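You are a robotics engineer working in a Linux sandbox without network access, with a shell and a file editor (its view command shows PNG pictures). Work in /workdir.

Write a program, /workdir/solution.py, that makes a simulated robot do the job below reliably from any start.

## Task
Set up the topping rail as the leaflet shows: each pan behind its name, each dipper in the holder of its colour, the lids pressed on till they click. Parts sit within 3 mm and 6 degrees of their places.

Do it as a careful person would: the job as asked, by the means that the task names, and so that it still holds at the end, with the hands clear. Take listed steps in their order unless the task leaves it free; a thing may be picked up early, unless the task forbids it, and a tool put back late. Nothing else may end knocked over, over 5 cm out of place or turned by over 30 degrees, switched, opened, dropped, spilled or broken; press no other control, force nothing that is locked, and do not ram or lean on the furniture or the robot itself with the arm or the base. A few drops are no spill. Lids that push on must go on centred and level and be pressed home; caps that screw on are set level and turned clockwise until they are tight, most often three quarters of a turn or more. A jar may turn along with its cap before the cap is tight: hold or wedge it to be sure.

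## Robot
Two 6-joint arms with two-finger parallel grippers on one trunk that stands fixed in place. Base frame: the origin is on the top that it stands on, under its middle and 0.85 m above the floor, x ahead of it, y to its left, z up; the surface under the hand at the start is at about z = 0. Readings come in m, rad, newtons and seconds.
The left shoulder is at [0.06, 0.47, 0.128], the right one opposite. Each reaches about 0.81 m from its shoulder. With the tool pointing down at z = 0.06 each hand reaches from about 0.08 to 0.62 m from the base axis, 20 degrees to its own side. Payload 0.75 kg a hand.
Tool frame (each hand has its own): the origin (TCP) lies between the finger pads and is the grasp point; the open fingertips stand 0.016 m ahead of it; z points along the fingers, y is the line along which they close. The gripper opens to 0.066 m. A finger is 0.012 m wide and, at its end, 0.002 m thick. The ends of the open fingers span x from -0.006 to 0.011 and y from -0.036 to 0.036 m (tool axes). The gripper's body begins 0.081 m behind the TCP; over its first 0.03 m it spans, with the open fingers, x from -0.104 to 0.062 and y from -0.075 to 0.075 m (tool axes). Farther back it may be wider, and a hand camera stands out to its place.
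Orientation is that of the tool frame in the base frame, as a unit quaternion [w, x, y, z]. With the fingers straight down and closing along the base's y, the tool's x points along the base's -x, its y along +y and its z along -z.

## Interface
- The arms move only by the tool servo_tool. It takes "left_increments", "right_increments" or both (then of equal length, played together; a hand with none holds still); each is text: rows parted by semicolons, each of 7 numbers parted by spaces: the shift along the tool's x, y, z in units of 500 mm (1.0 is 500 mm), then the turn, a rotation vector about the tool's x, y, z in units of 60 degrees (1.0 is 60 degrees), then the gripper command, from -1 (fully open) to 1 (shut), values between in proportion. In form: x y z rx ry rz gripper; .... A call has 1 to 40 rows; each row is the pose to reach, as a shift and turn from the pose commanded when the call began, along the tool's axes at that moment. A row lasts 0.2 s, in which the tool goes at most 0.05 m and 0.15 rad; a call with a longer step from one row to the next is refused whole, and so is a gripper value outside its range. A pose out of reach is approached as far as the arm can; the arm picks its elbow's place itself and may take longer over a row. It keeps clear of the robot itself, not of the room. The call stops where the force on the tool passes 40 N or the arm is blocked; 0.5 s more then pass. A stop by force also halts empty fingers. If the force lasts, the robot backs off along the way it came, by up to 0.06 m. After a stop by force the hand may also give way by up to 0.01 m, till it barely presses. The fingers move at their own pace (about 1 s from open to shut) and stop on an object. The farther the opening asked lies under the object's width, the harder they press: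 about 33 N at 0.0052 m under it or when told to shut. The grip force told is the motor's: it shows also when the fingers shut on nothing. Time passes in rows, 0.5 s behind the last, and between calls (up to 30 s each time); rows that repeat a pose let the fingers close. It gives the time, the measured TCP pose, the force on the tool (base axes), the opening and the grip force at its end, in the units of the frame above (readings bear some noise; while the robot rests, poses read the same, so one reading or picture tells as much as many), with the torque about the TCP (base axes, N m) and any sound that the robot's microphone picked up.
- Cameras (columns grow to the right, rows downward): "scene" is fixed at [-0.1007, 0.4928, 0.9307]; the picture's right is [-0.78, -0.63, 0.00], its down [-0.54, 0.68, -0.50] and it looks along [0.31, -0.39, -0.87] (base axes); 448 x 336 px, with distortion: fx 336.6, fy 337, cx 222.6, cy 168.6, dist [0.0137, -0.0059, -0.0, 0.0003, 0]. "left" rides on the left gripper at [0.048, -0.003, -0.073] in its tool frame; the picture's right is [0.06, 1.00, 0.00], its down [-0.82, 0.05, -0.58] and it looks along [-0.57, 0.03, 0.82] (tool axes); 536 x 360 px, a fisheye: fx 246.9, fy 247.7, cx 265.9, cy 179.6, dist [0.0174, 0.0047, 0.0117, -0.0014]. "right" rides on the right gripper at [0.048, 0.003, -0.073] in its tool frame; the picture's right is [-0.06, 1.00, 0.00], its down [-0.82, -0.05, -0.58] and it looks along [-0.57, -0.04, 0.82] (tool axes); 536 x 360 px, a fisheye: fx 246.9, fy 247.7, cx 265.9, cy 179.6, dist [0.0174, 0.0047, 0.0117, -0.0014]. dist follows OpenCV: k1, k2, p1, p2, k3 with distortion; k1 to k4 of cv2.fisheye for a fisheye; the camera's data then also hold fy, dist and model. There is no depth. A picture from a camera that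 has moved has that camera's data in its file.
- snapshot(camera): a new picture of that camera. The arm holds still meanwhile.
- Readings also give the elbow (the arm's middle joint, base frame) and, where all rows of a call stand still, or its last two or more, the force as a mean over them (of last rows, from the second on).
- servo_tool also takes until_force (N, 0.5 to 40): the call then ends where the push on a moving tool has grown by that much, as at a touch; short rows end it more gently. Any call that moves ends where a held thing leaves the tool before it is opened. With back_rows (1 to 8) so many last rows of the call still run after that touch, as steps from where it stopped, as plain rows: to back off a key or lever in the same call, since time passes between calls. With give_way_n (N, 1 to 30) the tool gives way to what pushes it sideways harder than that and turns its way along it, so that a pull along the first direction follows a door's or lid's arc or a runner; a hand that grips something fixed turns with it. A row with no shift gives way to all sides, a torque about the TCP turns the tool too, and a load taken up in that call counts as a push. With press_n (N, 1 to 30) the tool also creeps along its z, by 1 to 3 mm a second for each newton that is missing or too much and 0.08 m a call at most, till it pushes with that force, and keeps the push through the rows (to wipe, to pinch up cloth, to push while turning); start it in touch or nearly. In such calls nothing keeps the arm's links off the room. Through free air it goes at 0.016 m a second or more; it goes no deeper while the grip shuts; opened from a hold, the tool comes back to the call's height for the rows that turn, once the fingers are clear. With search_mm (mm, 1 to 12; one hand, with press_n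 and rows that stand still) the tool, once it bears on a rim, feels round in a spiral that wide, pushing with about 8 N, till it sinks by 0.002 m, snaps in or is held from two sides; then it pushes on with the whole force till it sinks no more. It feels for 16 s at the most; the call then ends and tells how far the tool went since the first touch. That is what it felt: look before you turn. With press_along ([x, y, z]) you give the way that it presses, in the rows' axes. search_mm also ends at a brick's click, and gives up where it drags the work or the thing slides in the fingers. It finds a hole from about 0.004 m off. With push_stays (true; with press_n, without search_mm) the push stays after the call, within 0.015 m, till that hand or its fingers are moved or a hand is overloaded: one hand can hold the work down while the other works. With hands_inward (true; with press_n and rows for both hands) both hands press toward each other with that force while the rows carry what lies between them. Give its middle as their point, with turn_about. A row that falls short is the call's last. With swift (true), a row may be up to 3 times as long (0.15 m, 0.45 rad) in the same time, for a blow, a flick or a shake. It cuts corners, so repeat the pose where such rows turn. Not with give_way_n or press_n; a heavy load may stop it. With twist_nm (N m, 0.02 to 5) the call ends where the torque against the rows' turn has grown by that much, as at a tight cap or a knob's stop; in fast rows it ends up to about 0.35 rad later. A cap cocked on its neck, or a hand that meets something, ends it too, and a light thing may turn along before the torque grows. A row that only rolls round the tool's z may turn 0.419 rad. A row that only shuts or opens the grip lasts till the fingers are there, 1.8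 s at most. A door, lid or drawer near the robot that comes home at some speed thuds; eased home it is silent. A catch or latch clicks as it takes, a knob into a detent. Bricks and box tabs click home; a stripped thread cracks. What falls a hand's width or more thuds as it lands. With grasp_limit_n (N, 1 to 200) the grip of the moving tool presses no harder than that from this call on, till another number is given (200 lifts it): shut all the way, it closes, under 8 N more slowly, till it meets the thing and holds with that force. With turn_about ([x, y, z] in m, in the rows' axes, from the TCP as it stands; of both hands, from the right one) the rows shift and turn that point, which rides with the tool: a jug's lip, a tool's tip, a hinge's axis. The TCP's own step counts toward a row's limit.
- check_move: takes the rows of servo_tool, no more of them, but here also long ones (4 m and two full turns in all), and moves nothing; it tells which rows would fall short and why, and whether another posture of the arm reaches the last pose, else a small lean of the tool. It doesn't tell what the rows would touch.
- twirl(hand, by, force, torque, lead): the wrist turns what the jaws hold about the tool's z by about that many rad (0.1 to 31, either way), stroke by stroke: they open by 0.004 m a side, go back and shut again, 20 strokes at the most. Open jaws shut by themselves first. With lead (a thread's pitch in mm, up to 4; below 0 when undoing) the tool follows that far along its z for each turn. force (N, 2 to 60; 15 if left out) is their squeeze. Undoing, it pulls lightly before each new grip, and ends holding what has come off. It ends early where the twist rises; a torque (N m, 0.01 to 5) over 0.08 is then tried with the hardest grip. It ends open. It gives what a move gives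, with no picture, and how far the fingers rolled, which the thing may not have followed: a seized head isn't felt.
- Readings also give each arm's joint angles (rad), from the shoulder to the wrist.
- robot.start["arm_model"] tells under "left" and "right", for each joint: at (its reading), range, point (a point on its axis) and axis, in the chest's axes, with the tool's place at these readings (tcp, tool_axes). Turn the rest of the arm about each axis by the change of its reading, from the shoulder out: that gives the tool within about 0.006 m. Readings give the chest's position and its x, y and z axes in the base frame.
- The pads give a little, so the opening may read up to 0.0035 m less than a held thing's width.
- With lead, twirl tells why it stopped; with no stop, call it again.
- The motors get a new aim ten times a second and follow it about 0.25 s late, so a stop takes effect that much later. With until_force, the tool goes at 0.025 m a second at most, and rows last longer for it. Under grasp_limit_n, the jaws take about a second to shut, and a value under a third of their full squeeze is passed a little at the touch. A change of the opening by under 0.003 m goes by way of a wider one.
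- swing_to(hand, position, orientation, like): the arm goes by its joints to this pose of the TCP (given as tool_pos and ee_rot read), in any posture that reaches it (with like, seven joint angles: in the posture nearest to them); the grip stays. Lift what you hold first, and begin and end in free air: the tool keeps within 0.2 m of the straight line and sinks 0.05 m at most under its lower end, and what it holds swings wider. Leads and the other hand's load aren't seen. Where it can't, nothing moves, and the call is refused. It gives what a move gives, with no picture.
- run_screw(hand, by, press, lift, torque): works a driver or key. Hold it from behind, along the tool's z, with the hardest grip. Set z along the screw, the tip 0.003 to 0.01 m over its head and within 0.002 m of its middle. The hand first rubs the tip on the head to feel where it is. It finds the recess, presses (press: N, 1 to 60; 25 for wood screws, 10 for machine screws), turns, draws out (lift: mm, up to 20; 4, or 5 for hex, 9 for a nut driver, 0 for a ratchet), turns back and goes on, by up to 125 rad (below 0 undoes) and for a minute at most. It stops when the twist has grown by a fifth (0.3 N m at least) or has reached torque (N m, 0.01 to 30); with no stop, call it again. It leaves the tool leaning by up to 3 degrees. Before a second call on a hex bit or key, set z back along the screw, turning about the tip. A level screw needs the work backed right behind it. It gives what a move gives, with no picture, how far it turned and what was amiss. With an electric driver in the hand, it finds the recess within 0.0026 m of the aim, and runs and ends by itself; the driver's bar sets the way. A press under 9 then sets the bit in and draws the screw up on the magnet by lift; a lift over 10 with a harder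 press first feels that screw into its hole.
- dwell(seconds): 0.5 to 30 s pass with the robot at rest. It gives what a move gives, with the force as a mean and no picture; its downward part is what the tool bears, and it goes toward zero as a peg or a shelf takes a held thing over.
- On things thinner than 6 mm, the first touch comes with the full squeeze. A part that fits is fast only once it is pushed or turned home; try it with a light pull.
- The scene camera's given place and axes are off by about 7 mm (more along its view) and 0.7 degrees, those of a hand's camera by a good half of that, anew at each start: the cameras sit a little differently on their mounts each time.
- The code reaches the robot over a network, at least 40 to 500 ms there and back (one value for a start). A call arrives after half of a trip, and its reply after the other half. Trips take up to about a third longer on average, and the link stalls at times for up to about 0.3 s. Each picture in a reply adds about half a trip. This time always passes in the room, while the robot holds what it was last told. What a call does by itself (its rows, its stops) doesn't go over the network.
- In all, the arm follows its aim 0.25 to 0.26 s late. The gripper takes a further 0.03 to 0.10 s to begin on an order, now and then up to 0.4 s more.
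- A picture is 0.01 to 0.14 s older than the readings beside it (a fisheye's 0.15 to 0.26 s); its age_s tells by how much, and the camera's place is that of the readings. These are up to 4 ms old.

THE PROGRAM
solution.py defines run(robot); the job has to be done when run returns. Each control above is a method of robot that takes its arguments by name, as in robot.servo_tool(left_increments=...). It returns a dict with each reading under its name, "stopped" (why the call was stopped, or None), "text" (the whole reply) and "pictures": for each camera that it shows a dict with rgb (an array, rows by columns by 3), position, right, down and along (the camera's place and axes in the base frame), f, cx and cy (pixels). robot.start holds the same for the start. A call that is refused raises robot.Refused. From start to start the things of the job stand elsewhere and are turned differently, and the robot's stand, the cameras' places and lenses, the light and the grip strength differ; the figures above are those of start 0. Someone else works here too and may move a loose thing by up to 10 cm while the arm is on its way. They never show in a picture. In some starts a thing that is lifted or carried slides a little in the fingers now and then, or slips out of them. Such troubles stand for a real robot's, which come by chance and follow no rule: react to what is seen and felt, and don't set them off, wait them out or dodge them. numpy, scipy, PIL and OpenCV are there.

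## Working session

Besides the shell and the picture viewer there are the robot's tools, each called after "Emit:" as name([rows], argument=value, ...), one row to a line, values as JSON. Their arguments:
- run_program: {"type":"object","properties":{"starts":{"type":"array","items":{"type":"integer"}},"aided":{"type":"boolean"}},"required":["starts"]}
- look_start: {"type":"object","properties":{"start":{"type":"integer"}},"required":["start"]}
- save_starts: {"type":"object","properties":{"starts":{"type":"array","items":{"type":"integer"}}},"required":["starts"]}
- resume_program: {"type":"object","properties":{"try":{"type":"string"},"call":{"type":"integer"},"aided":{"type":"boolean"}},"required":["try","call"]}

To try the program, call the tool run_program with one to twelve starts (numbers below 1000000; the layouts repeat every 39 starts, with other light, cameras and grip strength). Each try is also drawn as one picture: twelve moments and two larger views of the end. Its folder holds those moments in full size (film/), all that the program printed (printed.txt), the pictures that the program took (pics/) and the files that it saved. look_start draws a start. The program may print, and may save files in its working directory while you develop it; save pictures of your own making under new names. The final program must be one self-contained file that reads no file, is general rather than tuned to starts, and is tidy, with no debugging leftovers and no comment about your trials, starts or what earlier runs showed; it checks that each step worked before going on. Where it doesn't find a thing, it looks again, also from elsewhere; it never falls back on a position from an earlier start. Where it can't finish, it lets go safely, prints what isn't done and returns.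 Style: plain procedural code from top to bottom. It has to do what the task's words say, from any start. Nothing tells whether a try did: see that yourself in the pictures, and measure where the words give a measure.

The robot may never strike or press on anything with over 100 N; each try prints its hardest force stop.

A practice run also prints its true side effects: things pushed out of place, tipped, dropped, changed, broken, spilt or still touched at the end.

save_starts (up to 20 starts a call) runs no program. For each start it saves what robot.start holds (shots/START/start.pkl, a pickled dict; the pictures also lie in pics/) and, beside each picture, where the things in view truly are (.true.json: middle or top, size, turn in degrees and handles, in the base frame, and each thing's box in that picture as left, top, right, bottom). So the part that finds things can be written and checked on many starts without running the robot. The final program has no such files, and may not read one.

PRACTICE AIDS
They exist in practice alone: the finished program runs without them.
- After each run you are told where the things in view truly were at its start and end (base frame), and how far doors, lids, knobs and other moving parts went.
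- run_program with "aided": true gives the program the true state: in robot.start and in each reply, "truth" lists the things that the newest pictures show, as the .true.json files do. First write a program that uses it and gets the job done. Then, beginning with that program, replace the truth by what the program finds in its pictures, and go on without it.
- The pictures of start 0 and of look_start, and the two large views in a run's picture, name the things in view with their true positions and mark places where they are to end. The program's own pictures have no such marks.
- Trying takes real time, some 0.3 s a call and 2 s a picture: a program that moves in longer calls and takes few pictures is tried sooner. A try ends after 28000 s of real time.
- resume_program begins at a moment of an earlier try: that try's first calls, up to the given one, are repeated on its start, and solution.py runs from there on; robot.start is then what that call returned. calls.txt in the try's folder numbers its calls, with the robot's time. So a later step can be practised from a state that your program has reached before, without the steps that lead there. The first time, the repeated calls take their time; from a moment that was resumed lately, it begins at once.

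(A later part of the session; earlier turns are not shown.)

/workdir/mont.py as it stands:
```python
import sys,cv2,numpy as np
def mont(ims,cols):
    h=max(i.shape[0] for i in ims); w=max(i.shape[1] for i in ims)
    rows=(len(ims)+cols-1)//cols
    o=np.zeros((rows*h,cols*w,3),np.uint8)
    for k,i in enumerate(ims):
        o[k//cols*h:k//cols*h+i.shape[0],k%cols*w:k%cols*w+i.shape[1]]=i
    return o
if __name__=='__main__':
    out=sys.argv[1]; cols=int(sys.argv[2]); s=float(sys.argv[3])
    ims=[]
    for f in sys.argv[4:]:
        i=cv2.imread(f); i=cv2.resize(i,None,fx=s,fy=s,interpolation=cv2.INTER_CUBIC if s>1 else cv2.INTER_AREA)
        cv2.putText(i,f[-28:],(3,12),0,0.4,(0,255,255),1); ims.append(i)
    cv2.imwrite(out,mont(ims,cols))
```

```bash
cd /workdir; cat src/h_plan.py
```

```text
# ---------------------------------------------------------------- planning
# For each kind: where it may be gripped (point, yaw, width) and how far past that point the fingertips go; the fingers'
# leans and banks (degrees); how much wider they are before and after (a pan is held from inside, so narrower); the
# turns that leave it the same; where it waits over its place (in the rail's axes); how high over it it is lined up,
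# and how closely; and from what height it may be let go, as its seat then guides it.

ACROSS_X, ACROSS_Y = (np.pi / 2, -np.pi / 2), (0.0, np.pi)
HANDLING = {
    "pack": {"grips": [((x, 0, 0.01), yaw, 0.0536) for x in (-0.035, 0.035) for yaw in ACROSS_Y], "depth": 0.0,
             "leans": (0, 8, 16, 24, 32), "banks": (0, 7, 13), "open": 0.012, "loose": 0.005, "turns": (0.0,),
             "wait": (0, 0, 0.098), "near": 0.002, "within": 0.0008, "drop": 0.005},
    "bar": {"grips": [((0, y, 0.004), yaw, 0.014) for y in (-0.04, -0.024, -0.012, 0, 0.012, 0.024, 0.04) for yaw in ACROSS_X],
            "depth": 0.0, "leans": (0, 12, 24, 36), "banks": (0, 10, 15, 20, 26, 33), "open": 0.011, "loose": 0.01,
            "turns": ACROSS_Y, "wait": (0, 0, 0.036), "near": 0.019, "within": 0.0005, "drop": 0.009},
    "pan": {"grips": [((0, 0, FLANGE), yaw, 0.051) for yaw in ACROSS_X], "depth": 0.0135,
            "leans": (0, 10, 20, 30), "banks": (0,), "open": -0.013, "loose": -0.013, "turns": ACROSS_Y,
            "wait": (0, 0, 0.072), "near": 0.012, "within": 0.0007, "drop": 0.005},
    "lid": {"grips": [((0, 0, 0.012), yaw, 0.0128) for yaw in ACROSS_X] + [((0, 0, 0.012), yaw, 0.0386) for yaw in ACROSS_Y],
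            "depth": 0.0, "leans": (0, 12, 24, 36), "banks": (0, 8, 16), "open": 0.018, "loose": 0.012,
            "turns": ACROSS_Y, "wait": (0, 0, 0.05), "near": 0.013, "within": 0.0007},
    "dipper": {"grips": [((0, GRIP_Y, 0.104), yaw, 0.0152) for yaw in ACROSS_X]
               + [((0, GRIP_Y, 0.104), yaw, 0.01) for yaw in ACROSS_Y], "depth": 0.012,
               "leans": (0, 15, 30, 45, 60), "banks": (0,), "open": 0.018, "loose": 0.014, "turns": (0.0,),
               "wait": (0, -0.012, 0.032), "near": 0.016, "within": 0.0007, "drop": 0.006}}
LOOK_HEIGHT, TRAY = 0.055, 0.006


def both_ways(degrees):
    return np.radians(sorted({sign * angle for angle in degrees for sign in (-1, 1)}, key=abs))


def grips_of(job, kind):
    """The ways to hold a thing: the hand, the tool's pose in the thing's frame, the width gripped and a cost."""
    rules = HANDLING[kind]
    for (point, yaw, width), lean, hand in product(rules["grips"], both_ways(rules["leans"]), HANDS):
        tool = pose(point + 0.006 * abs(np.sin(lean)) * UP, pointing(yaw, lean)) @ pose((-0.0025, 0, rules["depth"] - FINGERTIP))
        name, ahead = (kind, hand, point, yaw, lean), point[0] * np.cos(yaw) + point[1] * np.sin(yaw)
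        cost = (3 if lean > 0 else 1.5) * lean ** 2 + job["failures"].get(name, 0)
        cost += {"bar": 600 * (ahead + 0.005) ** 2, "pack": 0.5 * (ahead < 0)}.get(kind, 0)
        yield {"name": name, "hand": hand, "tool": tool, "width": width, "cost": cost,
               "open": min(WIDEST, width + rules["open"]), "loose": width + rules["loose"]}


def banked(grip, bank):
    """The tool's pose for taking a thing with the fingers tipped sideways; it turns to suit them as they shut."""
    tips = pose((0, 0, FINGERTIP - 0.005))
    lift = max(0.0, (grip["open"] / 2 + 0.002) * abs(np.sin(bank)) - (0.008 if grip["name"][0] == "pack" else 0.002))
    return raised(grip["tool"] @ tips @ pose(turn=spin(0, bank)) @ inverse(tips), lift)


def release_pose(kind, seat, tool, opening, boxes):
    """The tool's pose for letting a thing go. An ice pack is too deep for the fingers: its far end is set down first."""
    if kind != "pack":
        return seat @ tool
    away = np.array([-np.sign(carry(tool, [0, 0, FINGERTIP])[0]), 0, 0])
    edge, recoil = away * 0.0505 + 0.004 * UP, 0.0006 if tool[:3, 0] @ away > 0 else 0.0024
    for angle in np.radians(np.arange(0, 26, 0.5)):
        turn = Rotation.from_rotvec(angle * np.cross(UP, away)).as_matrix()
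        T = seat @ pose(edge + recoil * away, turn) @ pose(-edge) @ tool
        if finger_room(T, opening, boxes) > 0.001:
            break
    return T


def waiting_pose(job, kind, T):
    return pose(T[:3, 3] + job["rail"]["pose"][:3, :3] @ HANDLING[kind]["wait"], T[:3, :3])


def awkwardness(job, hand, low, high, opening, boxes, least, spare=0.1):
    """The cost of working between two poses; infinite where the fingers have less room than least."""
    cost, arm, fingers = max(strain(job, hand, T, spare) for T in (low, high)), 1.0, 1.0
    for share in (0, 0.3, 0.6, 1) if cost < np.inf else ():
        T = nudged(low, share * gap(high, low))
        arm, fingers = min(arm, arm_room(job, hand, T, boxes)), min(fingers, finger_room(T, opening, boxes))
        if arm < 0.002 + least or fingers < least:
            return np.inf
    return cost + 60 * max(0.0, 0.018 - arm) + 150 * max(0.0, least + 0.003 - fingers) + 10 * overreach(job, low)


def cost_at(job, grip, T, boxes):
    """The cost of taking a thing or setting it down with the tool at T."""
    hand, opening = grip["hand"], grip["open"]
    cost = awkwardness(job, hand, T, raised(T, LOOK_HEIGHT), opening, boxes[hand], 0.0015)
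    return cost if cost == np.inf else cost + 250 * max(0.0, 0.012 - foot_room(hand, T, opening))


def takings(job, thing, grips):
    """For each grip, the cost of taking the thing with it, and the best bank for that."""
    kind, boxes, found = thing["kind"], {hand: obstacles(job, hand, thing) for hand in HANDS}, []
    for grip in grips:
        best = (np.inf, 0.0)
        for bank in both_ways(HANDLING[kind]["banks"]):
            cost = abs(bank) + 7 * bank ** 2
            if cost < best[0]:
                best = min(best, (cost + cost_at(job, grip, thing["pose"] @ banked(grip, bank), boxes), bank))
        found.append(best)
    return np.array(found).T


def costs_on_rail(job, kind, place, grips, but):
    """For each grip (rows) and each turn of the thing (columns), the cost of setting it into a place."""
    boxes, turns = {hand: obstacles(job, hand, but) for hand in HANDS}, HANDLING[kind]["turns"]
    costs = np.full((len(grips), len(turns)), np.inf)
    for (i, grip), (j, turn) in product(enumerate(grips), enumerate(turns)):
        hand, opening = grip["hand"], grip["loose"]
        seat = job["rail"]["pose"] @ place @ flat(0, 0, 0, turn)
        if kind == "pack" or strain(job, hand, seat @ grip["tool"]) < np.inf:
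            T = release_pose(kind, seat, grip["tool"], opening, boxes[hand])
            costs[i, j] = (awkwardness(job, hand, T, waiting_pose(job, kind, T), opening, boxes[hand], 0.0009)
                           + 20 * (T - seat @ grip["tool"])[2, 3] + grip["cost"])
    return costs


def free_spots(job, thing):
    """Some level, free poses for a thing on the counter or on a tray, those nearest to both shoulders first."""
    hull, found = thing["shape"]["hull"], []
    boxes = stacked(BODY + [(other["pose"], *part) for other in job["things"] if other is not thing
                            for part in other["shape"]["solid"]])
    foot = hull[hull[:, 2] == 0]
    foot = foot + 0.014 * unit(foot)
    places = product(np.arange(0.11, back_line(job) - 0.04, 0.025), np.arange(-0.45, 0.46, 0.03))
    for (x, y), yaw in product(sorted(places, key=lambda place: np.hypot(place[0] - 0.06, 0.47 + abs(place[1]))),
                               np.radians(np.arange(0, 360, 30))):
        cells = np.round((carry(flat(x, y, 0, yaw), foot)[:, :2] - [MAP_X[0], MAP_Y[0]]) / CELL).astype(int)
        green = job["trays"][tuple(cells.T + MARGIN)]
        T = flat(x, y, TRAY * green[0], yaw)
        if np.all(green == green[0]) and distances(carry(T, hull), boxes).min() > 0.022:
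            found.append(T)
    return [found[k] for k in np.unique((np.linspace(0, 1, 260) ** 2 * (len(found) - 1)).astype(int))] if found else []


def relays(job, thing, grips, taking, setting):
    """Ways to bring a thing to a spot from which it can be taken on to its place: cost, grip's number and spot."""
    boxes = {hand: obstacles(job, hand, thing) for hand in HANDS}
    taking = taking + [grip["cost"] for grip in grips]
    first, last = ([k for k in np.argsort(costs)[:10] if costs[k] < np.inf] for costs in (taking, setting))
    best = dict.fromkeys(first, (np.inf, None))
    for spot in free_spots(job, thing) if first and last else ():
        fetch = np.inf
        for k in last:
            if setting[k] < fetch:
                fetch = min(fetch, setting[k] + cost_at(job, grips[k], spot @ grips[k]["tool"], boxes))
        for k in first:
            if taking[k] + fetch < best[k][0]:
                cost = taking[k] + fetch + cost_at(job, grips[k], spot @ grips[k]["tool"], boxes)
                best[k] = min(best[k], (cost, spot), key=lambda entry: entry[0])
    return [(cost, k, spot) for k, (cost, spot) in best.items() if cost < np.inf]


def moves(job, things, places):
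    """Moves for like things, the best first: thing, grip, bank, and a place on the rail or else a spot beside it."""
    things = [thing for thing in things if is_on_rail(job, thing)][:1] or things
    kind, only = things[0]["kind"], things[0] if len(things) == 1 else None
    grips = list(grips_of(job, kind))
    taking, banks = np.array([takings(job, thing, grips) for thing in things]).swapaxes(0, 1)
    setting = np.array([costs_on_rail(job, kind, place["pose"], grips, only) for place in places])
    direct = taking[:, None, :, None] + setting[None]
    best = direct.min((2, 3))
    foreign = [[thing["colour"] != place["colour"] for place in places] for thing in things]
    pairs = zip(*linear_sum_assignment(np.minimum(best, 6) + 100 * np.array(foreign)))
    note("plan", kind, best.ravel()) #dbg
    for i, j in sorted(pairs, key=lambda pair: min(best[pair], 6 + taking[pair[0]].min(), 20)):
        options = [(cost, k, places[j], places[j]["pose"] @ flat(0, 0, 0, HANDLING[kind]["turns"][turn]))
                   for (k, turn), cost in np.ndenumerate(direct[i, j]) if cost < np.inf]
        options = sorted(options, key=lambda option: option[0])[:10]
        while options and options[0][0] < 2.5:
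            _, k, place, T = options.pop(0)
            yield things[i], grips[k], banks[i, k], place, T
        options += [(cost + 0.8, k, None, spot) for cost, k, spot in relays(job, things[i], grips, taking[i], setting[j].min(1))]
        note("relay", np.array([option[0] for option in options]), [option[2] is None for option in options].count(True)) #dbg
        for _, k, place, T in sorted(options, key=lambda option: option[0]):
            yield things[i], grips[k], banks[i, k], place, T


def plan_move(job, things, places):
    """The best move for which there are free ways, within the arm's reach, to the thing and on with it."""
    for thing, grip, bank, place, T in moves(job, things, places):
        kind, hand, tool = thing["kind"], grip["hand"], grip["tool"]
        boxes, first, last = obstacles(job, hand, thing), thing["pose"] @ banked(grip, bank), T @ tool
        start, goal = raised(first, LOOK_HEIGHT), raised(last, LOOK_HEIGHT)
        if place:
            last = release_pose(kind, job["rail"]["pose"] @ T, tool, grip["loose"], boxes)
            goal = waiting_pose(job, kind, last)
        park(job, OTHER[hand])
        there = find_way(job, hand, job["goal"][hand], start, obstacles(job, hand), grip["open"])
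        onward = there and find_way(job, hand, start, goal, boxes, grip["width"], carry(inverse(tool), thing["shape"]["hull"]))
        if onward and in_reach(job, hand, there[::1 + len(there) // 16] + [start, raised(first, -0.006), start]
                               + onward[::1 + len(onward) // 16] + [goal, raised(last, -0.006)], grip["open"]):
            return thing, grip, bank, place, T
    for thing in things:
        forget(job, thing)
    raise Trouble(f"no hand can bring the {things[0]['kind']} to its place")
```

```bash
cd /workdir; cat src/i_work.py
```

```text
# ---------------------------------------------------------------- keeping track of things

SEEN = 0.52


def tool_in(job, view):
    return true_tool(view["hand"], view["joints"], job["errors"][view["hand"]])


def unplace(thing):
    if thing["place"]:
        thing["place"]["done"], thing["place"] = False, None


def forget(job, thing):
    """Notes that a thing has to be looked for."""
    note("FORGET", thing["kind"], thing["colour"], thing["pose"][:3, 3] * 1e3) #dbg
    job["lost"].append(thing)
    unplace(thing)
    if thing is not job["rail"]:
        job["things"] = [other for other in job["things"] if other is not thing]


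def check_surroundings(job, view, target):
    """Makes sure that the rail and the loose things near the target are still where they were."""
    for thing in job["things"]:
        shape, T, others = thing["shape"], thing["pose"], screens(job, thing)
        if (thing is not target and thing["kind"] != "leaflet" and (thing is job["rail"] or not is_on_rail(job, thing))
                and np.linalg.norm((view["camera"] - T)[:3, 3]) < 0.33 and len(visible_edges(view, shape, T, others)[0]) > 35
                and snap_to_edges([view], shape, T, T, spread_of(0.0015, 0.001, 0.5, 1), others, (2.0, 1.3, 1.0))[2] < 0.42):
            forget(job, thing)
    if job["lost"]:
        raise Trouble("something was moved")


def locate(job, thing, view, guess):
    """Measures where a thing stands, near a guess."""
    spread = spread_of(0.003, 0.0006, 1 if thing["kind"] == "pack" else 0.4, 3)
    T, _, share = fit([view], thing["shape"], guess, spread, screens(job, thing))
    note("locate", thing["kind"], view["call"], "%.2f" % share, gap(T, guess) * 1e3, T[:3, 3] * 1e3) #dbg
    seen(view, thing, T) #dbg
    if share < SEEN:
        forget(job, thing)
        raise Trouble(f"the {thing['kind']} isn't where it was")
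    thing["pose"] = T


def is_holding(job, hand):
    """Whether the fingers are kept from going where they were told to."""
    return job["held"][hand] is not None and abs(read_opening(job, hand) - job["opening"][hand]) > 0.004


def measure_hold(job, view, doubt):
    """Measures how the hand holds its thing; doubt scales how far it may have shifted. Tells whether it shows."""
    hand, tool = view["hand"], tool_in(job, view)
    thing = job["held"][hand]
    known, shape, others = tool @ thing["in_hand"], thing["shape"], screens(job, thing)
    arm = known[:3, 3] - carry(tool, [0, 0, FINGERTIP - 0.004])
    J = np.block([[tool[:3, :3], np.cross(tool[:3, :3].T, arm).T], [np.zeros((3, 3)), tool[:3, :3]]])
    usual, slid = [0.001, 0.0004, 0.0008, 0.008, 0.012, 0.008], [0.005, 0.0006, 0.005, 0.03, 0.15, 0.03]
    T, _, share = fit([view], shape, known, doubt ** 2 * J @ np.diag(usual) ** 2 @ J.T, others)
    note("hold", thing["kind"], view["call"], "%.2f" % share, gap(inverse(tool) @ T, thing["in_hand"]) * 1e3) #dbg
    other, _, other_share = fit([view], shape, known, J @ np.diag(slid) ** 2 @ J.T, others)
    if other_share > share + 0.08:
        T, share = other, other_share
        note("SLID", thing["kind"], view["call"], "%.2f" % share, gap(inverse(tool) @ T, thing["in_hand"]) * 1e3) #dbg
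    seen(view, thing, T) #dbg
    thing["pose"] = T
    if share > SEEN:
        thing["in_hand"] = inverse(tool) @ T
    return share > SEEN and is_holding(job, hand)


def check_hold(job, view, doubt):
    if not measure_hold(job, view, doubt):
        raise Trouble(f"the {job['held'][view['hand']]['kind']} isn't in the hand as it should be")


def rail_in(job, view):
    """The rail's pose as this view shows it, so that the camera's own errors drop out; None if it isn't there."""
    known = job["rail"]["pose"]
    level = flat(*known[:2, 3], 0, yaw_of(known))
    T, _, share = fit([view], RAIL, level, spread_of(0.002, 0.0007, 0.15, 0.6), screens(job, job["rail"]))
    note("rail", view["call"], "%.2f" % share, gap(T, level) * 1e3) #dbg
    seen(view, job["rail"], T) #dbg
    return T if share > 0.5 else None


def find_rail_while_holding(job, hand):
    """Looks for the rail from higher up, without tipping what the hand holds."""
    rise(job, hand, 0.08)
    top, views = job["goal"][hand], []
    for x, y in ((0, 0), (0, 0.07), (0, -0.07), (-0.07, 0), (0.04, 0)):
        T = nudged(top, np.array([x, y, 0, 0, 0, 0]))
        if strain(job, hand, T, 0.05) < np.inf and arm_room(job, hand, T, obstacles(job, hand)) > 0.02:
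            slide(job, hand, T)
            views.append(look(job, hand))
            job["held"][hand]["pose"] = T @ job["held"][hand]["in_hand"]
            if search_rail(job, views):
                return
    forget(job, job["rail"])
    raise Trouble("the rail isn't where it was")


def views_of_rail(job, hand, seat):
    """Views of a seat on the rail from several sides, their cameras set right by the rail that they show."""
    views = [look(job, hand)] + look_at(job, hand, carry(job["rail"]["pose"] @ seat, [0, 0, 0.02]), 3, (0.17, 0.23))
    rails = [(view, T) for view in views if (T := rail_in(job, view)) is not None]
    if len(rails) < min(2, len(views)):
        forget(job, job["rail"])
        raise Trouble("the rail isn't where it was")
    move_rail(job, rails[-1][1])
    return [dict(view, camera=job["rail"]["pose"] @ inverse(T) @ view["camera"]) for view, T in rails]


def inspect(job, thing, views, seat):
    """Measures how a thing lies near its seat (given in the rail's frame). Tells whether it shows there."""
    shape, others = thing["shape"], screens(job, thing)
    seated, _, share = fit(views, shape, job["rail"]["pose"] @ seat, spread_of(0.003, 0.0003, 0.15, 2.5), others)
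    free, _, free_share = fit(views, shape, raised(seated, 0.004), spread_of(0.003, 0.004, 4, 3), others)
    thing["pose"] = free if free_share > share + 0.05 and free[2, 3] > seated[2, 3] + 0.0015 else seated
    note("RESULT", thing["kind"], views[-1]["call"], len(views), "%.2f" % share, gap(on_rail(job, seated), seat) * 1e3, "%.2f" % free_share, gap(on_rail(job, free), seat) * 1e3) #dbg
    for view in views: seen(view, thing, true_camera(view["hand"], view["joints"], job["errors"][view["hand"]]) @ inverse(view["camera"]) @ thing["pose"]) #dbg
    return max(share, free_share) > SEEN


# ---------------------------------------------------------------- taking and setting down

OVER = 0.028


def take(job, thing, grip, bank):
    hand, tool, known, kind = grip["hand"], banked(grip, bank), thing["pose"], thing["kind"]
    checkpoint(job, "take") #dbg
    go(job, hand, raised(known @ tool, LOOK_HEIGHT))
    set_opening(job, hand, grip["open"])
    for _ in range(4):
        view = look(job, hand)
        locate(job, thing, view, known)
        check_surroundings(job, view, thing)
        if miss_of(tool_in(job, view), raised(thing["pose"] @ tool, OVER)) < 0.0015:
            break
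        settle(job, hand, raised(thing["pose"] @ tool, OVER), 0.001)
    slide(job, hand, thing["pose"] @ tool)
    note("  down", gap(job["goal"][hand], tool_now(job, hand)) * 1e3) #dbg
    view = look(job, hand)
    locate(job, thing, view, thing["pose"])
    if np.linalg.norm(gap(tool_in(job, view), thing["pose"] @ tool)[:3]) > 0.005:
        raise Trouble(f"the fingers didn't get to the {kind}")
    set_opening(job, hand, WIDEST if kind == "pan" else 0.0)
    note("shut", read_opening(job, hand), job["reading"][hand + "_finger_force"]) #dbg
    if abs(read_opening(job, hand) - grip["width"] + 0.001) > (0.008 if kind == "pan" else 0.004):
        set_opening(job, hand, grip["open"])
        raise Trouble(f"the fingers missed the {kind}")
    off_centre = gap(inverse(tool_in(job, view)) @ thing["pose"], inverse(tool))
    thing.update(grip=grip, home=thing["pose"], in_hand=nudged(inverse(grip["tool"]), off_centre * [1, 0, 1, 0, 1, 0]))
    job["held"][hand] = thing
    slide(job, hand, raised(job["goal"][hand], max(LOOK_HEIGHT, is_on_rail(job, {"pose": known}) * (RIM + 0.015 - known[2, 3]))))
    check_hold(job, look(job, hand), 1 + 8 * abs(bank))


def let_go(job, hand):
    thing = job["held"][hand]
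    thing["pose"], job["held"][hand] = tool_now(job, hand) @ thing["in_hand"], None
    set_opening(job, hand, thing["grip"]["loose"])
    slide(job, hand, raised(job["goal"][hand], max(LOOK_HEIGHT, HANDLING[thing["kind"]]["wait"][2] - 0.02)))


def set_down(job, hand, spot):
    """Sets the held thing on the counter: at spot or, where the hand has no room there, at a free spot near it."""
    thing = job["held"][hand]
    boxes = {hand: obstacles(job, hand, thing)}

    def cost(T):
        return cost_at(job, thing["grip"], T @ inverse(thing["in_hand"]), boxes)

    for _ in range(3):
        if is_on_rail(job, {"pose": spot}) or cost(spot) == np.inf:
            spots = [(cost(T) + 3 * size_of(gap(T, spot)), T) for T in free_spots(job, thing)]
            least, spot = min(spots, key=lambda entry: entry[0], default=(np.inf, None))
            if least == np.inf:
                break
        go(job, hand, raised(spot @ inverse(thing["in_hand"]), LOOK_HEIGHT))
        view = look(job, hand)
        known = measure_hold(job, view, 1.0)
        if cost(spot) < np.inf:
            settle(job, hand, raised(spot @ inverse(thing["in_hand"]), 0.012 if known else 0.03), 0.0015)
            slide(job, hand, raised(spot @ inverse(thing["in_hand"]), -0.0005))
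            let_go(job, hand)
            thing["pose"] = spot
            return
    raise Trouble(f"there is no room to set the {thing['kind']} down")


# ---------------------------------------------------------------- setting into the rail

# Where a thing is aimed (in the rail's axes) on its first try and on the ones after it.
SHIFTS = np.array([(0, 0), (0, 0), (0.6, 0), (-0.6, 0), (0, 0.6), (0, -0.6)]) * 1e-3


def tool_for(job, hand, seat):
    """The tool's pose for letting the held thing go at a seat (given in the rail's frame)."""
    thing = job["held"][hand]
    kind, opening = thing["kind"], thing["grip"]["loose"]
    T = release_pose(kind, job["rail"]["pose"] @ seat, inverse(thing["in_hand"]), opening,
                     obstacles(dict(job, things=[job["rail"]]), hand))
    if awkwardness(job, hand, T, waiting_pose(job, kind, T), opening, obstacles(job, hand, thing), -0.001, 0.0) == np.inf:
        raise Trouble(f"the {kind} can't be set in with this grip")
    return T


def line_up(job, hand, seat):
    """Brings the held thing just over its seat. Tells whether the rail was still there."""
    kind = job["held"][hand]["kind"]
    near, within = HANDLING[kind]["near"], HANDLING[kind]["within"]
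    go(job, hand, waiting_pose(job, kind, tool_for(job, hand, seat)))
    for attempt in range(5):
        view = look(job, hand)
        check_hold(job, view, 0.35 if attempt else 0.7)
        rail = rail_in(job, view)
        if rail is None:
            if attempt:
                slide(job, hand, waiting_pose(job, kind, job["goal"][hand]))
            find_rail_while_holding(job, hand)
            return False
        move_rail(job, rail)
        T = tool_for(job, hand, seat)
        note("line up", attempt, gap(raised(T, near), tool_in(job, view)) * 1e3) #dbg
        if miss_of(tool_in(job, view), raised(T, near)) < within * (0.9 + 0.35 * attempt):
            break
        if attempt == 0:
            settle(job, hand, waiting_pose(job, kind, T), 0.002, 2)
        settle(job, hand, raised(T, near), within)
    return True


def press_lid(job, hand, T):
    """Pushes the held lid down until it clicks. Tells whether it did."""
    job["heard"] = ""
    slide(job, hand, T)
    for _ in range(6):
        note("press", gap(T, tool_now(job, hand)) * 1e3, job["reading"][hand + "_force"], job["heard"]) #dbg
        if "snap" in job["heard"] or job["reading"][hand + "_force"][2] > 28:
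            break
        slide(job, hand, raised(job["goal"][hand], -0.004))
    slide(job, hand, T)
    return "snap" in job["heard"]


def lower(job, hand, T):
    """Lowers the held thing into its seat. Tells whether it got far enough to be let go."""
    thing = job["held"][hand]
    seated = T @ thing["in_hand"]
    slide(job, hand, T)
    note("  down", gap(T, tool_now(job, hand)) * 1e3, job["reading"][hand + "_force"]) #dbg
    if gap(tool_now(job, hand), T)[2] < 0.0025:
        return True
    check_hold(job, look(job, hand), 1.0)
    hull = thing["shape"]["hull"]
    note("  high", (carry(thing["pose"], hull) - carry(seated, hull))[:, 2].max() * 1e3) #dbg
    return (carry(thing["pose"], hull) - carry(seated, hull))[:, 2].max() < HANDLING[thing["kind"]]["drop"]


def set_in(job, hand, seat):
    """Sets the held thing into a seat on the rail and lets go of it."""
    kind = job["held"][hand]["kind"]
    checkpoint(job, "set_in", seat) #dbg
    for x, y in SHIFTS:
        aim = pose((x, y, 0)) @ seat
        if line_up(job, hand, aim):
            T = tool_for(job, hand, aim)
            checkpoint(job, "lined", seat) #dbg
            if (press_lid if kind == "lid" else lower)(job, hand, T):
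                look(job, hand) if kind in ("lid", "dipper") else None #dbg
                return let_go(job, hand)
            look(job, hand) if kind == "lid" else None #dbg
            note("RETRY", kind, job["robot"].count) #dbg
            slide(job, hand, waiting_pose(job, kind, T))
    raise Trouble(f"the {kind} doesn't go into its place")


def drag(job, pack, seat):
    """Slides an ice pack over the well's floor toward its seat, with the fingertips pressed on the end farthest off."""
    goal = job["rail"]["pose"] @ seat
    points = np.array([[x, 0, 0.022] for x in (0, -0.03, 0.03)])
    point = points[np.argmax(np.linalg.norm(carry(goal, points) - carry(pack["pose"], points), axis=1) + [0.001, 0, 0])]
    options = []
    for hand, yaw, lean in product(HANDS, ACROSS_X + ACROSS_Y, np.radians([0, -10, -20, -30])):
        T = pose(carry(pack["pose"], point), pointing(yaw_of(goal) + yaw, lean)) @ pose((-0.0025, 0, -FINGERTIP))
        cost = awkwardness(job, hand, T, raised(T, 0.085), 0.01, obstacles(job, hand, pack), 0.003)
        options.append((cost - lean + 0.3 * (yaw in ACROSS_X), hand, T))
    cost, hand, T = min(options, key=lambda option: option[0])
    if cost == np.inf:
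        raise Trouble("no hand gets at the pack")
    go(job, hand, raised(T, 0.085))
    set_opening(job, hand, 0.01)
    settle(job, hand, raised(T, 0.015), 0.0015)
    slide(job, hand, raised(T, -0.0035))
    wanted, start = (carry(goal, point) - carry(pack["pose"], point)) * [1, 1, 0], None
    for turn in range(12):
        view = look(job, hand)
        rail = rail_in(job, view)
        if rail is None or np.linalg.norm(gap(job["goal"][hand], tool_now(job, hand))[:2]) > 0.012:
            break
        move_rail(job, rail)
        locate(job, pack, view, pack["pose"])
        start = carry(on_rail(job, pack["pose"]), point) if start is None else start
        miss = wanted - (carry(pack["pose"], point) - carry(rail, start)) * [1, 1, 0]
        note("drag", miss * 1e3, gap(job["goal"][hand], tool_now(job, hand)) * 1e3, job["reading"][hand + "_force"]) #dbg
        if miss @ unit(wanted) < 0.0008:
            break
        stride = min(np.linalg.norm(miss), 0.006) + 0.002 * (turn == 0)
        slide(job, hand, nudged(job["goal"][hand], np.r_[stride * unit(miss), 0, 0, 0]))
    slide(job, hand, tool_now(job, hand))
    slide(job, hand, raised(job["goal"][hand], 0.085))
    return hand
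```

```bash
cd /workdir; cat src/j_run.py; cat build.py; cat harness.py; cat x4.py; cat tr.py
```

```text
# ---------------------------------------------------------------- the job

PLACES = {"pack": [(None, flat(s * PACK_X, WELL_Y, FLOOR)) for s in (-1, 1)],
          "bar": [(None, flat(s * POCKET_X, WELL_Y, POCKET_FLOOR)) for s in (-1, 1)],
          "pan": [(colour, flat(x, WELL_Y, PAN_SEAT)) for colour, x in SLOT_X.items()],
          "lid": [(None, flat(x, WELL_Y, PAN_SEAT + LID_SEAT)) for x in SLOT_X.values()],
          "dipper": [(colour, flat(x, HOLDER_Y, LEDGE)) for colour, x in SLOT_X.items()]}


def new_job(robot):
    job = {"robot": robot, "reading": dict(robot.start), "heard": "", "random": np.random.default_rng(0),
           "things": [], "lost": [], "rail": None, "failures": {},
           "held": dict.fromkeys(HANDS), "opening": dict.fromkeys(HANDS, WIDEST),
           "errors": dict.fromkeys(HANDS, np.zeros(17)),
           "places": [{"kind": kind, "colour": colour, "pose": T, "done": False, "tries": 0}
                      for kind in PLACES for colour, T in PLACES[kind]]}
    for name in ("offset", "trim", "side", "heading", "joints", "aim", "goal"):
        job[name] = dict.fromkeys(HANDS, np.zeros(6))
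    for hand in HANDS:
        start_afresh(job, hand)
    return job


def search_everywhere(job, views):
    """Searches the counter; for a thing that was lost, the rail too."""
    for level in (0.003, 0.022, 0.035, 0.071, 0.085) if job["lost"] else (0.003,):
        if missing(job):
            search_closely(job, views, level)


def take_stock(job, views):
    """Looks over the whole counter, from other places again while something is missing."""
    for shift in (0.0, 0.04, -0.03):
        for hand in HANDS[::-1]:
            views += tour(job, hand, survey_poses(hand, shift))
        search_rail(job, views[-8:])
        search_everywhere(job, views)
        if not missing(job):
            break
    job["trays"] = map_of(views, "green", TRAY, screens(job))[0] > 75
    find_caps(job, views)


def find_again(job):
    """Looks round the places where things were lost; if that fails, over the whole counter."""
    views, lost = [], job["lost"]
    for turn, thing in product((0, 1), lost):
        point = np.r_[thing["pose"][:2, 3], 0.03]
        views += look_at(job, hands_for(point)[turn], point, 4, (0.25, 0.35))
        if views and (all(other is not job["rail"] for other in lost) or search_rail(job, views)):
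            search_everywhere(job, views)
            if not missing(job):
                find_caps(job, views)
                break
    else:
        job["things"] = [thing for thing in job["things"] if is_on_rail(job, thing) or thing["kind"] == "leaflet"]
        take_stock(job, views)
    job["lost"] = []


def seat_for(job, kind, T):
    """Where a part is aimed at: packs and pans a little apart from each other, a lid where its pan is."""
    if kind in ("pack", "pan"):
        return pose((0.009 * T[0, 3], 0, 0)) @ T
    if kind == "lid":
        pans = [on_rail(job, thing["pose"]) for thing in job["things"] if thing["kind"] == "pan"]
        pan = min(pans, key=lambda other: np.linalg.norm((other - T)[:3, 3]))
        return flat(*pan[:2, 3], T[2, 3], yaw_of(T) + (yaw_of(pan) - yaw_of(T) + np.pi / 2) % np.pi - np.pi / 2)
    return T


def sits_right(job, thing):
    """Whether a thing is well within the tolerance of its seat; after some tries, the tolerance itself will do."""
    step, margin = gap(on_rail(job, thing["pose"]), thing["seat"]), 0.75 if thing["place"]["tries"] < 3 else 1.0
    return np.linalg.norm(step[:3]) < 0.003 * margin and np.linalg.norm(step[3:]) < np.radians(6) * margin


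def check_places(job, hand, newest):
    """Inspects the part just set in and the others of its kind. What doesn't sit right has to be set in again."""
    kind = newest["kind"]
    views = views_of_rail(job, hand, newest["seat"])
    for thing in [thing for thing in job["things"] if thing["kind"] == kind and thing["place"]]:
        if not inspect(job, thing, views, thing["seat"]) and kind != "lid":
            forget(job, thing)
        elif not sits_right(job, thing) and kind != "lid":
            note("MISPLACED", kind) #dbg
            unplace(thing)


def occupy(place, thing, seat):
    thing.update(place=place, seat=seat)
    place.update(done=True, tries=place["tries"] + 1)


def move_one(job, things, places):
    """Brings one of the things to its place, or nearer to it."""
    for thing, place in product(things, places):
        step = gap(on_rail(job, thing["pose"]), place["pose"])
        if thing["kind"] == "pack" and np.linalg.norm(step[:2]) < 0.06 and step[2] < 0.005:
            seat = place["pose"] @ flat(0, 0, 0, np.pi * (abs(step[5]) > np.pi / 2))
            hand = drag(job, thing, seat)
            occupy(place, thing, seat)
            return check_places(job, hand, thing)
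    thing, grip, bank, place, T = plan_move(job, things, places)
    hand = grip["hand"]
    note("MOVE", thing["kind"], hand, "call", job["robot"].count, thing["pose"][:3, 3] * 1e3, "to", T[:3, 3] * 1e3, "tool", grip["tool"][:3, 3] * 1e3, grip["tool"][:3, 2], "bank", round(np.degrees(bank))) #dbg
    job["failures"][grip["name"]] = job["failures"].get(grip["name"], 0) + 0.6
    take(job, thing, grip, bank)
    if place is None:
        set_down(job, hand, T)
    else:
        set_in(job, hand, seat_for(job, thing["kind"], T))
        occupy(place, thing, T)
        check_places(job, hand, thing)
    job["failures"][grip["name"]] -= 0.6


def free_hands(job):
    """After a step that failed: puts back what a hand still holds, and gets the hands clear."""
    for hand in HANDS:
        thing = job["held"][hand]
        if is_holding(job, hand):
            rise(job, hand, np.clip(RIM + 0.03 - (job["goal"][hand] @ thing["in_hand"])[2, 3], 0.0, 0.1))
            home, thing["home"] = thing["home"], job["rail"]["pose"]
            set_down(job, hand, flat(*home[:3, 3], yaw_of(home)) if tilt_of(home) < 0.1 else thing["home"])
        elif thing:
            thing["pose"], job["held"][hand] = tool_now(job, hand) @ thing["in_hand"], None
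            forget(job, thing)
        if job["goal"][hand][2, 3] < 0.16:
            rise(job, hand, 0.17 - job["goal"][hand][2, 3])


def do_step(job, kind):
    """Sets in all parts of one kind. Tells whether that worked."""
    failed, troubles = False, 0
    for _ in range(20):
        try:
            if failed:
                free_hands(job)
            if job["lost"]:
                find_again(job)
            places = [place for place in job["places"] if place["kind"] == kind and not place["done"]]
            things = [thing for thing in job["things"] if thing["kind"] == kind and not thing["place"]]
            if not places or len(things) < len(places) or troubles > 8:
                return not places
            move_one(job, things, places)
            failed = False
        except Trouble as trouble:
            note("TROUBLE", job["robot"].count, trouble) #dbg
            checkpoint(job, "trouble") #dbg
            [look(job, hand) for hand in HANDS if job["goal"][hand] is not PARKED[hand]] #dbg
            print(f"Trying again, as {trouble}.")
            failed, troubles = True, troubles + 1 + 2 * ("no hand can" in str(trouble))
    return False


def run(robot):
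    job = new_job(robot)
    try:
        take_stock(job, learn_arms(job))
        for kind in PLACES:
            if not do_step(job, kind):
                break
    except Trouble as trouble:
        print(f"Giving up, as {trouble}.")
    for hand in HANDS:
        try:
            if job["held"][hand]:
                free_hands(job)
            park(job, hand)
        except Trouble as trouble:
            print(f"The {hand} hand isn't parked, as {trouble}.")
    undone = [" ".join(filter(None, (place["colour"], place["kind"]))) for place in job["places"] if not place["done"]]
    print("Not in place: " + ", ".join(undone) + "." if undone else "The rail is set up.")
import sys,glob
s=''.join(open(f).read() for f in sorted(glob.glob('/workdir/src/*.py')))
if sys.argv[1]=='final': s=''.join(l for l in s.splitlines(True) if not l.rstrip().endswith('#dbg'))
else:
    s+=open('/workdir/harness.py').read()
    for f in sys.argv[2:]: s+=open(f).read()
open('/workdir/solution.py','w').write(s);compile(s,'solution.py','exec');print(len(s.splitlines()),'lines')


# ================= development harness
import pickle, time, traceback, os
np.set_printoptions(precision=1, suppress=True, linewidth=220)
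NOTES, SEENLOG = [], []
def note(*a):
    NOTES.append(" ".join(str(x) for x in a))
    open("notes.txt", "a").write(NOTES[-1] + "\n")
real_print = print
def print(*a):
    (note if str(a[0]).startswith("Trying") else real_print)(*a)
def seen(view, thing, T):
    SEENLOG.append((view["call"], view["camera"], (thing["kind"], thing["colour"]), T))
def checkpoint(job, tag, extra=None):
    STATES[job["robot"].count] = (tag, pickle.dumps(({k: (v if k != "reading" else {a: b for a, b in v.items() if a != "pictures"}) for k, v in job.items() if k not in ("robot", "trays")}, extra)))
    if "trays" in job: STATES["trays"] = np.packbits(job["trays"]), job["trays"].shape
STATES, WALL = {}, {}
class Tap:
    def __init__(s, robot, count=0):
        s.r, s.start, s.Refused, s.count, s.log = robot, robot.start, robot.Refused, count, []
        s.keep("start", {}, robot.start)
    def keep(s, name, k, r):
        r = dict(r); r["pictures"] = {c: {a: b for a, b in p.items() if a != "rgb"} for c, p in r.get("pictures", {}).items()}
        s.log.append((s.count, name, k, r))
    def __getattr__(s, name):
        def f(**k):
            t = time.time(); r = getattr(s.r, name)(**k); WALL[name] = WALL.get(name, 0) + time.time() - t; s.count += 1; s.keep(name, k, r)
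            return {a: b for a, b in r.items() if a != "truth"}
        return f
real_run = run
def run(robot):
    tap = Tap(robot, RESUME[1] if RESUME else 0); t0 = time.process_time()
    try:
        if RESUME:
            S = pickle.load(open("/workdir/runs/%s/states.pkl" % RESUME[0], "rb"))
            job, extra = pickle.loads(S[RESUME[1]][1]); job["robot"] = tap
            job["trays"] = np.unpackbits(S["trays"][0])[:np.prod(S["trays"][1])].reshape(S["trays"][1]) > 0
            for h in HANDS:
                if np.allclose(job["goal"][h], PARKED[h]): job["goal"][h] = PARKED[h]
            for t in job["things"]: t["shape"] = SHAPES[t["kind"], t["colour"]]
            resumed(job, extra)
        else:
            real_run(tap)
    except Exception:
        note(traceback.format_exc()); print(traceback.format_exc()[-300:])
    finally:
        note("calls", tap.count, "cpu %.0f" % (time.process_time() - t0), {k: round(v) for k, v in WALL.items()})
        open("notes.txt", "w").write("\n".join(NOTES) + "\n")
        pickle.dump(tap.log, open("log.pkl", "wb")); pickle.dump(SEENLOG, open("seen.pkl", "wb")); pickle.dump(STATES, open("states.pkl", "wb"))
RESUME = None

real_do_step = do_step
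def do_step(job, kind):
    ok = real_do_step(job, kind)
    if not ok and kind in ("lid",):
        try: free_hands(job)
        except Trouble: pass
        return True
    return ok
import sys,pickle
from lib import *
def truth_at(L,n):
    for m in range(n,-1,-1):
        if m in L and L[m][2].get('truth') : return m,L[m][2]['truth']
def loadL(run): return {n:(name,k,r) for n,name,k,r in pickle.load(open(f'runs/{run}/log.pkl','rb'))}
def rel(L,n,kinds=None):
    m,T=truth_at(L,n);rail=None
    for j in range(n,-1,-1):
        for t in (L[j][2].get('truth') or []) if j in L else []:
            if t['name']=='topping rail' and rail is None: rail=truth_pose(t)
        if rail is not None: break
    out=[]
    for t in T:
        k=key_of(t)
        if k and k[0] not in('rail','leaflet') and (not kinds or k[0] in kinds):
            P=inverse(rail)@truth_pose(t)
            if abs(P[0,3])<.16 and abs(P[1,3])<.11: out.append('%s(%.1f %.1f z%.1f..%.1f y%.1f)'%(k[0],*P[:2,3]*1e3,t['foot_top_z'][0]*1e3,t['foot_top_z'][1]*1e3,np.degrees(yaw_of(P))))
    return m,' '.join(out)
if __name__=='__main__':
    L=loadL(sys.argv[1]);kinds=[a for a in sys.argv[2:] if not a.isdigit()]
    for n in [int(a) for a in sys.argv[2:] if a.isdigit()]: print(*rel(L,n,kinds))
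```

```bash
cd /workdir; export OMP_NUM_THREADS=1 OPENBLAS_NUM_THREADS=1; ls runs/019_start39; cat lib.py; for s in 39 42 50 53 58 67; do n=$(tail -1 runs/019_start$s/notes.txt | awk '{print $2}'); tail -1 runs/019_start$s/notes.txt; python3 tr.py 019_start$s $n; done
```

```text
calls.txt
film
film.png
log.pkl
notes.txt
pics
printed.txt
seen.pkl
solution.py
states.pkl
import pickle,glob,time,sys
import kin,data,ba
from mont import mont
for f in sorted(glob.glob('src/*.py')): exec(compile(open(f).read(),f,'exec'))
np.set_printoptions(precision=2,suppress=True,linewidth=200)
def key_of(t):
    n=t['name']
    if 'pitcher' in n or not any(k in n for k in ('rail','pan','ice pack','support bar','dipper')): return None
    if 'leaflet' in n: return ('leaflet',None)
    if 'lid' in n: return ('lid',None)
    if 'pan' in n: return ('pan',{'t':'black','m':'yellow','r':'red'}[n[0]])
    return ({'topping rail':'rail','ice pack':'pack','support bar':'bar','dipper':'dipper'}[n],None)
def truth_pose(t):
    T=flat(t['centre'][0],t['centre'][1],t['foot_top_z'][0],np.radians(t['yaw']));return T@pose({'pack':(-.003,0,0),'dipper':(0,-.002,0),'leaflet':(0,-.0965,0)}.get(key_of(t)[0],(0,0,0)))
def truths(V):
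    O=[]
    for v in V:
        for t in v['truth'] or []:
            if key_of(t) and all(np.linalg.norm(truth_pose(t)[:3,3]-o[1][:3,3])>.005 for o in O): O.append((key_of(t),truth_pose(t)))
    return O
def draw(view,items,scale=2,others=()):
    im=cv2.resize(np.uint8((view['rgb'][...,::-1]/255.)**.7*255),None,fx=scale,fy=scale,interpolation=cv2.INTER_CUBIC)
    for (shape,T),c in zip(items,[(0,255,0),(0,0,255),(255,255,0),(255,0,255)]*9):
        for a in visible_edges(view,shape,T,list(others))[1]: cv2.circle(im,tuple(np.int32(np.round((a+.5)*scale-.5))),1,c,-1)
    return im
def note(*a):
    if VERB: print(*a)
VERB=True
calls 680 cpu 163 {'servo_tool': 1375, 'snapshot': 340, 'check_move': 19}
680 pan(-89.0 28.0 z35.0..88.0 y179.0) dipper(-90.0 -59.0 z22.0..137.0 y-1.0) pan(2.0 27.0 z35.0..88.0 y180.0) dipper(-2.0 -60.0 z22.0..137.0 y0.0) pan(92.0 27.0 z35.0..88.0 y0.0) dipper(91.0 -60.0 z22.0..137.0 y0.0) pack(63.0 28.0 z6.0..28.0 y0.0) bar(46.0 27.0 z71.0..85.0 y180.0) pack(-63.0 28.0 z6.0..28.0 y0.0) bar(-45.0 27.0 z71.0..85.0 y0.0) lid(2.0 27.0 z82.0..110.0 y0.0) lid(-89.0 28.0 z82.0..110.0 y-1.0) lid(92.0 27.0 z82.0..110.0 y179.0)
calls 682 cpu 164 {'servo_tool': 1354, 'snapshot': 327, 'check_move': 29}
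682 pan(-91.0 27.0 z35.0..88.0 y-180.0) dipper(-91.0 -60.0 z22.0..137.0 y-1.0) pan(-1.0 27.0 z35.0..88.0 y-180.0) dipper(-1.0 -60.0 z22.0..137.0 y0.0) pan(91.0 28.0 z35.0..88.0 y-180.0) dipper(90.0 -59.0 z22.0..137.0 y0.0) pack(62.0 26.9 z6.0..28.0 y1.0) bar(45.0 28.0 z71.0..85.0 y-180.0) pack(-62.0 26.9 z6.0..28.0 y1.0) bar(-46.0 28.0 z71.0..85.0 y-180.0) lid(-1.0 27.0 z82.0..110.0 y-180.0) lid(-91.0 27.0 z82.0..110.0 y-180.0) lid(91.0 28.0 z82.0..110.0 y-180.0)
calls 588 cpu 155 {'servo_tool': 1183, 'snapshot': 275, 'check_move': 53}
588 pan(-90.5 29.5 z35.0..88.0 y-180.0) dipper(-89.3 -60.8 z22.0..137.0 y-1.0) pan(-0.7 27.4 z35.0..88.0 y-180.0) dipper(-0.9 -58.6 z22.0..137.0 y0.0) pan(90.4 27.2 z35.0..88.0 y-180.0) dipper(89.2 -58.7 z22.0..137.0 y0.0) pack(62.4 29.1 z6.0..28.0 y0.0) bar(45.0 28.3 z71.0..85.0 y-180.0) pack(-64.4 27.9 z6.0..28.0 y0.0) bar(-46.1 28.6 z71.0..85.0 y0.0) lid(90.4 27.2 z82.0..110.0 y-180.0) lid(-90.5 29.5 z82.0..110.0 y-179.0) lid(-0.7 27.4 z82.0..110.0 y0.0)
calls 616 cpu 151 {'servo_tool': 1376, 'snapshot': 307, 'check_move': 36}
616 pan(-89.7 29.3 z35.0..88.0 y0.0) dipper(-90.1 -59.8 z22.0..137.0 y0.0) pan(0.6 27.1 z35.0..88.0 y179.0) dipper(-1.0 -59.1 z22.0..137.0 y0.0) pan(90.7 26.8 z35.0..88.0 y179.0) dipper(90.2 -61.4 z22.0..137.0 y0.0) pack(61.7 27.4 z6.0..28.0 y0.0) bar(-45.6 28.7 z71.0..85.0 y0.0) pack(-63.5 27.9 z6.0..28.0 y0.0) bar(45.7 26.4 z71.0..85.0 y180.0) lid(90.7 26.8 z82.0..110.0 y0.0) lid(-89.7 29.3 z82.0..110.0 y-179.0) lid(0.6 27.1 z82.0..110.0 y179.0)
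calls 570 cpu 152 {'servo_tool': 1160, 'snapshot': 271, 'check_move': 55}
570 pan(-91.0 27.8 z35.0..88.0 y0.0) dipper(-90.0 -60.2 z22.0..137.0 y2.0) pan(-1.0 28.0 z35.0..88.0 y0.0) dipper(-0.9 -62.1 z22.0..137.0 y1.0) pan(91.0 29.2 z35.0..88.0 y0.0) dipper(91.1 -58.9 z22.0..137.0 y1.0) pack(62.1 27.3 z6.0..28.0 y0.0) bar(45.1 26.6 z71.0..85.0 y0.0) pack(-64.0 26.9 z6.0..28.0 y-1.0) bar(-45.0 26.4 z71.0..85.0 y-180.0) lid(91.0 29.2 z82.0..110.0 y-180.0) lid(-1.0 28.0 z82.0..110.0 y0.0) lid(-91.0 27.8 z82.0..110.0 y0.0)
calls 626 cpu 176 {'servo_tool': 1461, 'snapshot': 361, 'check_move': 46}
626 pan(-91.2 28.2 z35.0..88.0 y-179.0) dipper(-89.2 -59.8 z22.0..137.0 y0.0) pan(0.0 27.9 z35.0..88.0 y-180.0) dipper(1.6 -59.2 z22.0..137.0 y-1.0) pan(90.8 28.4 z35.0..88.0 y-180.0) dipper(88.7 -60.1 z22.0..137.0 y0.0) pack(-64.1 28.0 z6.0..28.0 y0.0) bar(-45.3 28.7 z71.0..85.0 y0.0) pack(62.2 28.2 z6.0..28.0 y0.0) bar(44.6 28.9 z71.0..85.0 y0.0) lid(0.0 27.9 z82.0..110.0 y-179.0) lid(-91.2 28.2 z82.0..110.0 y-180.0) lid(90.8 28.4 z82.0..110.0 y-180.0)
```

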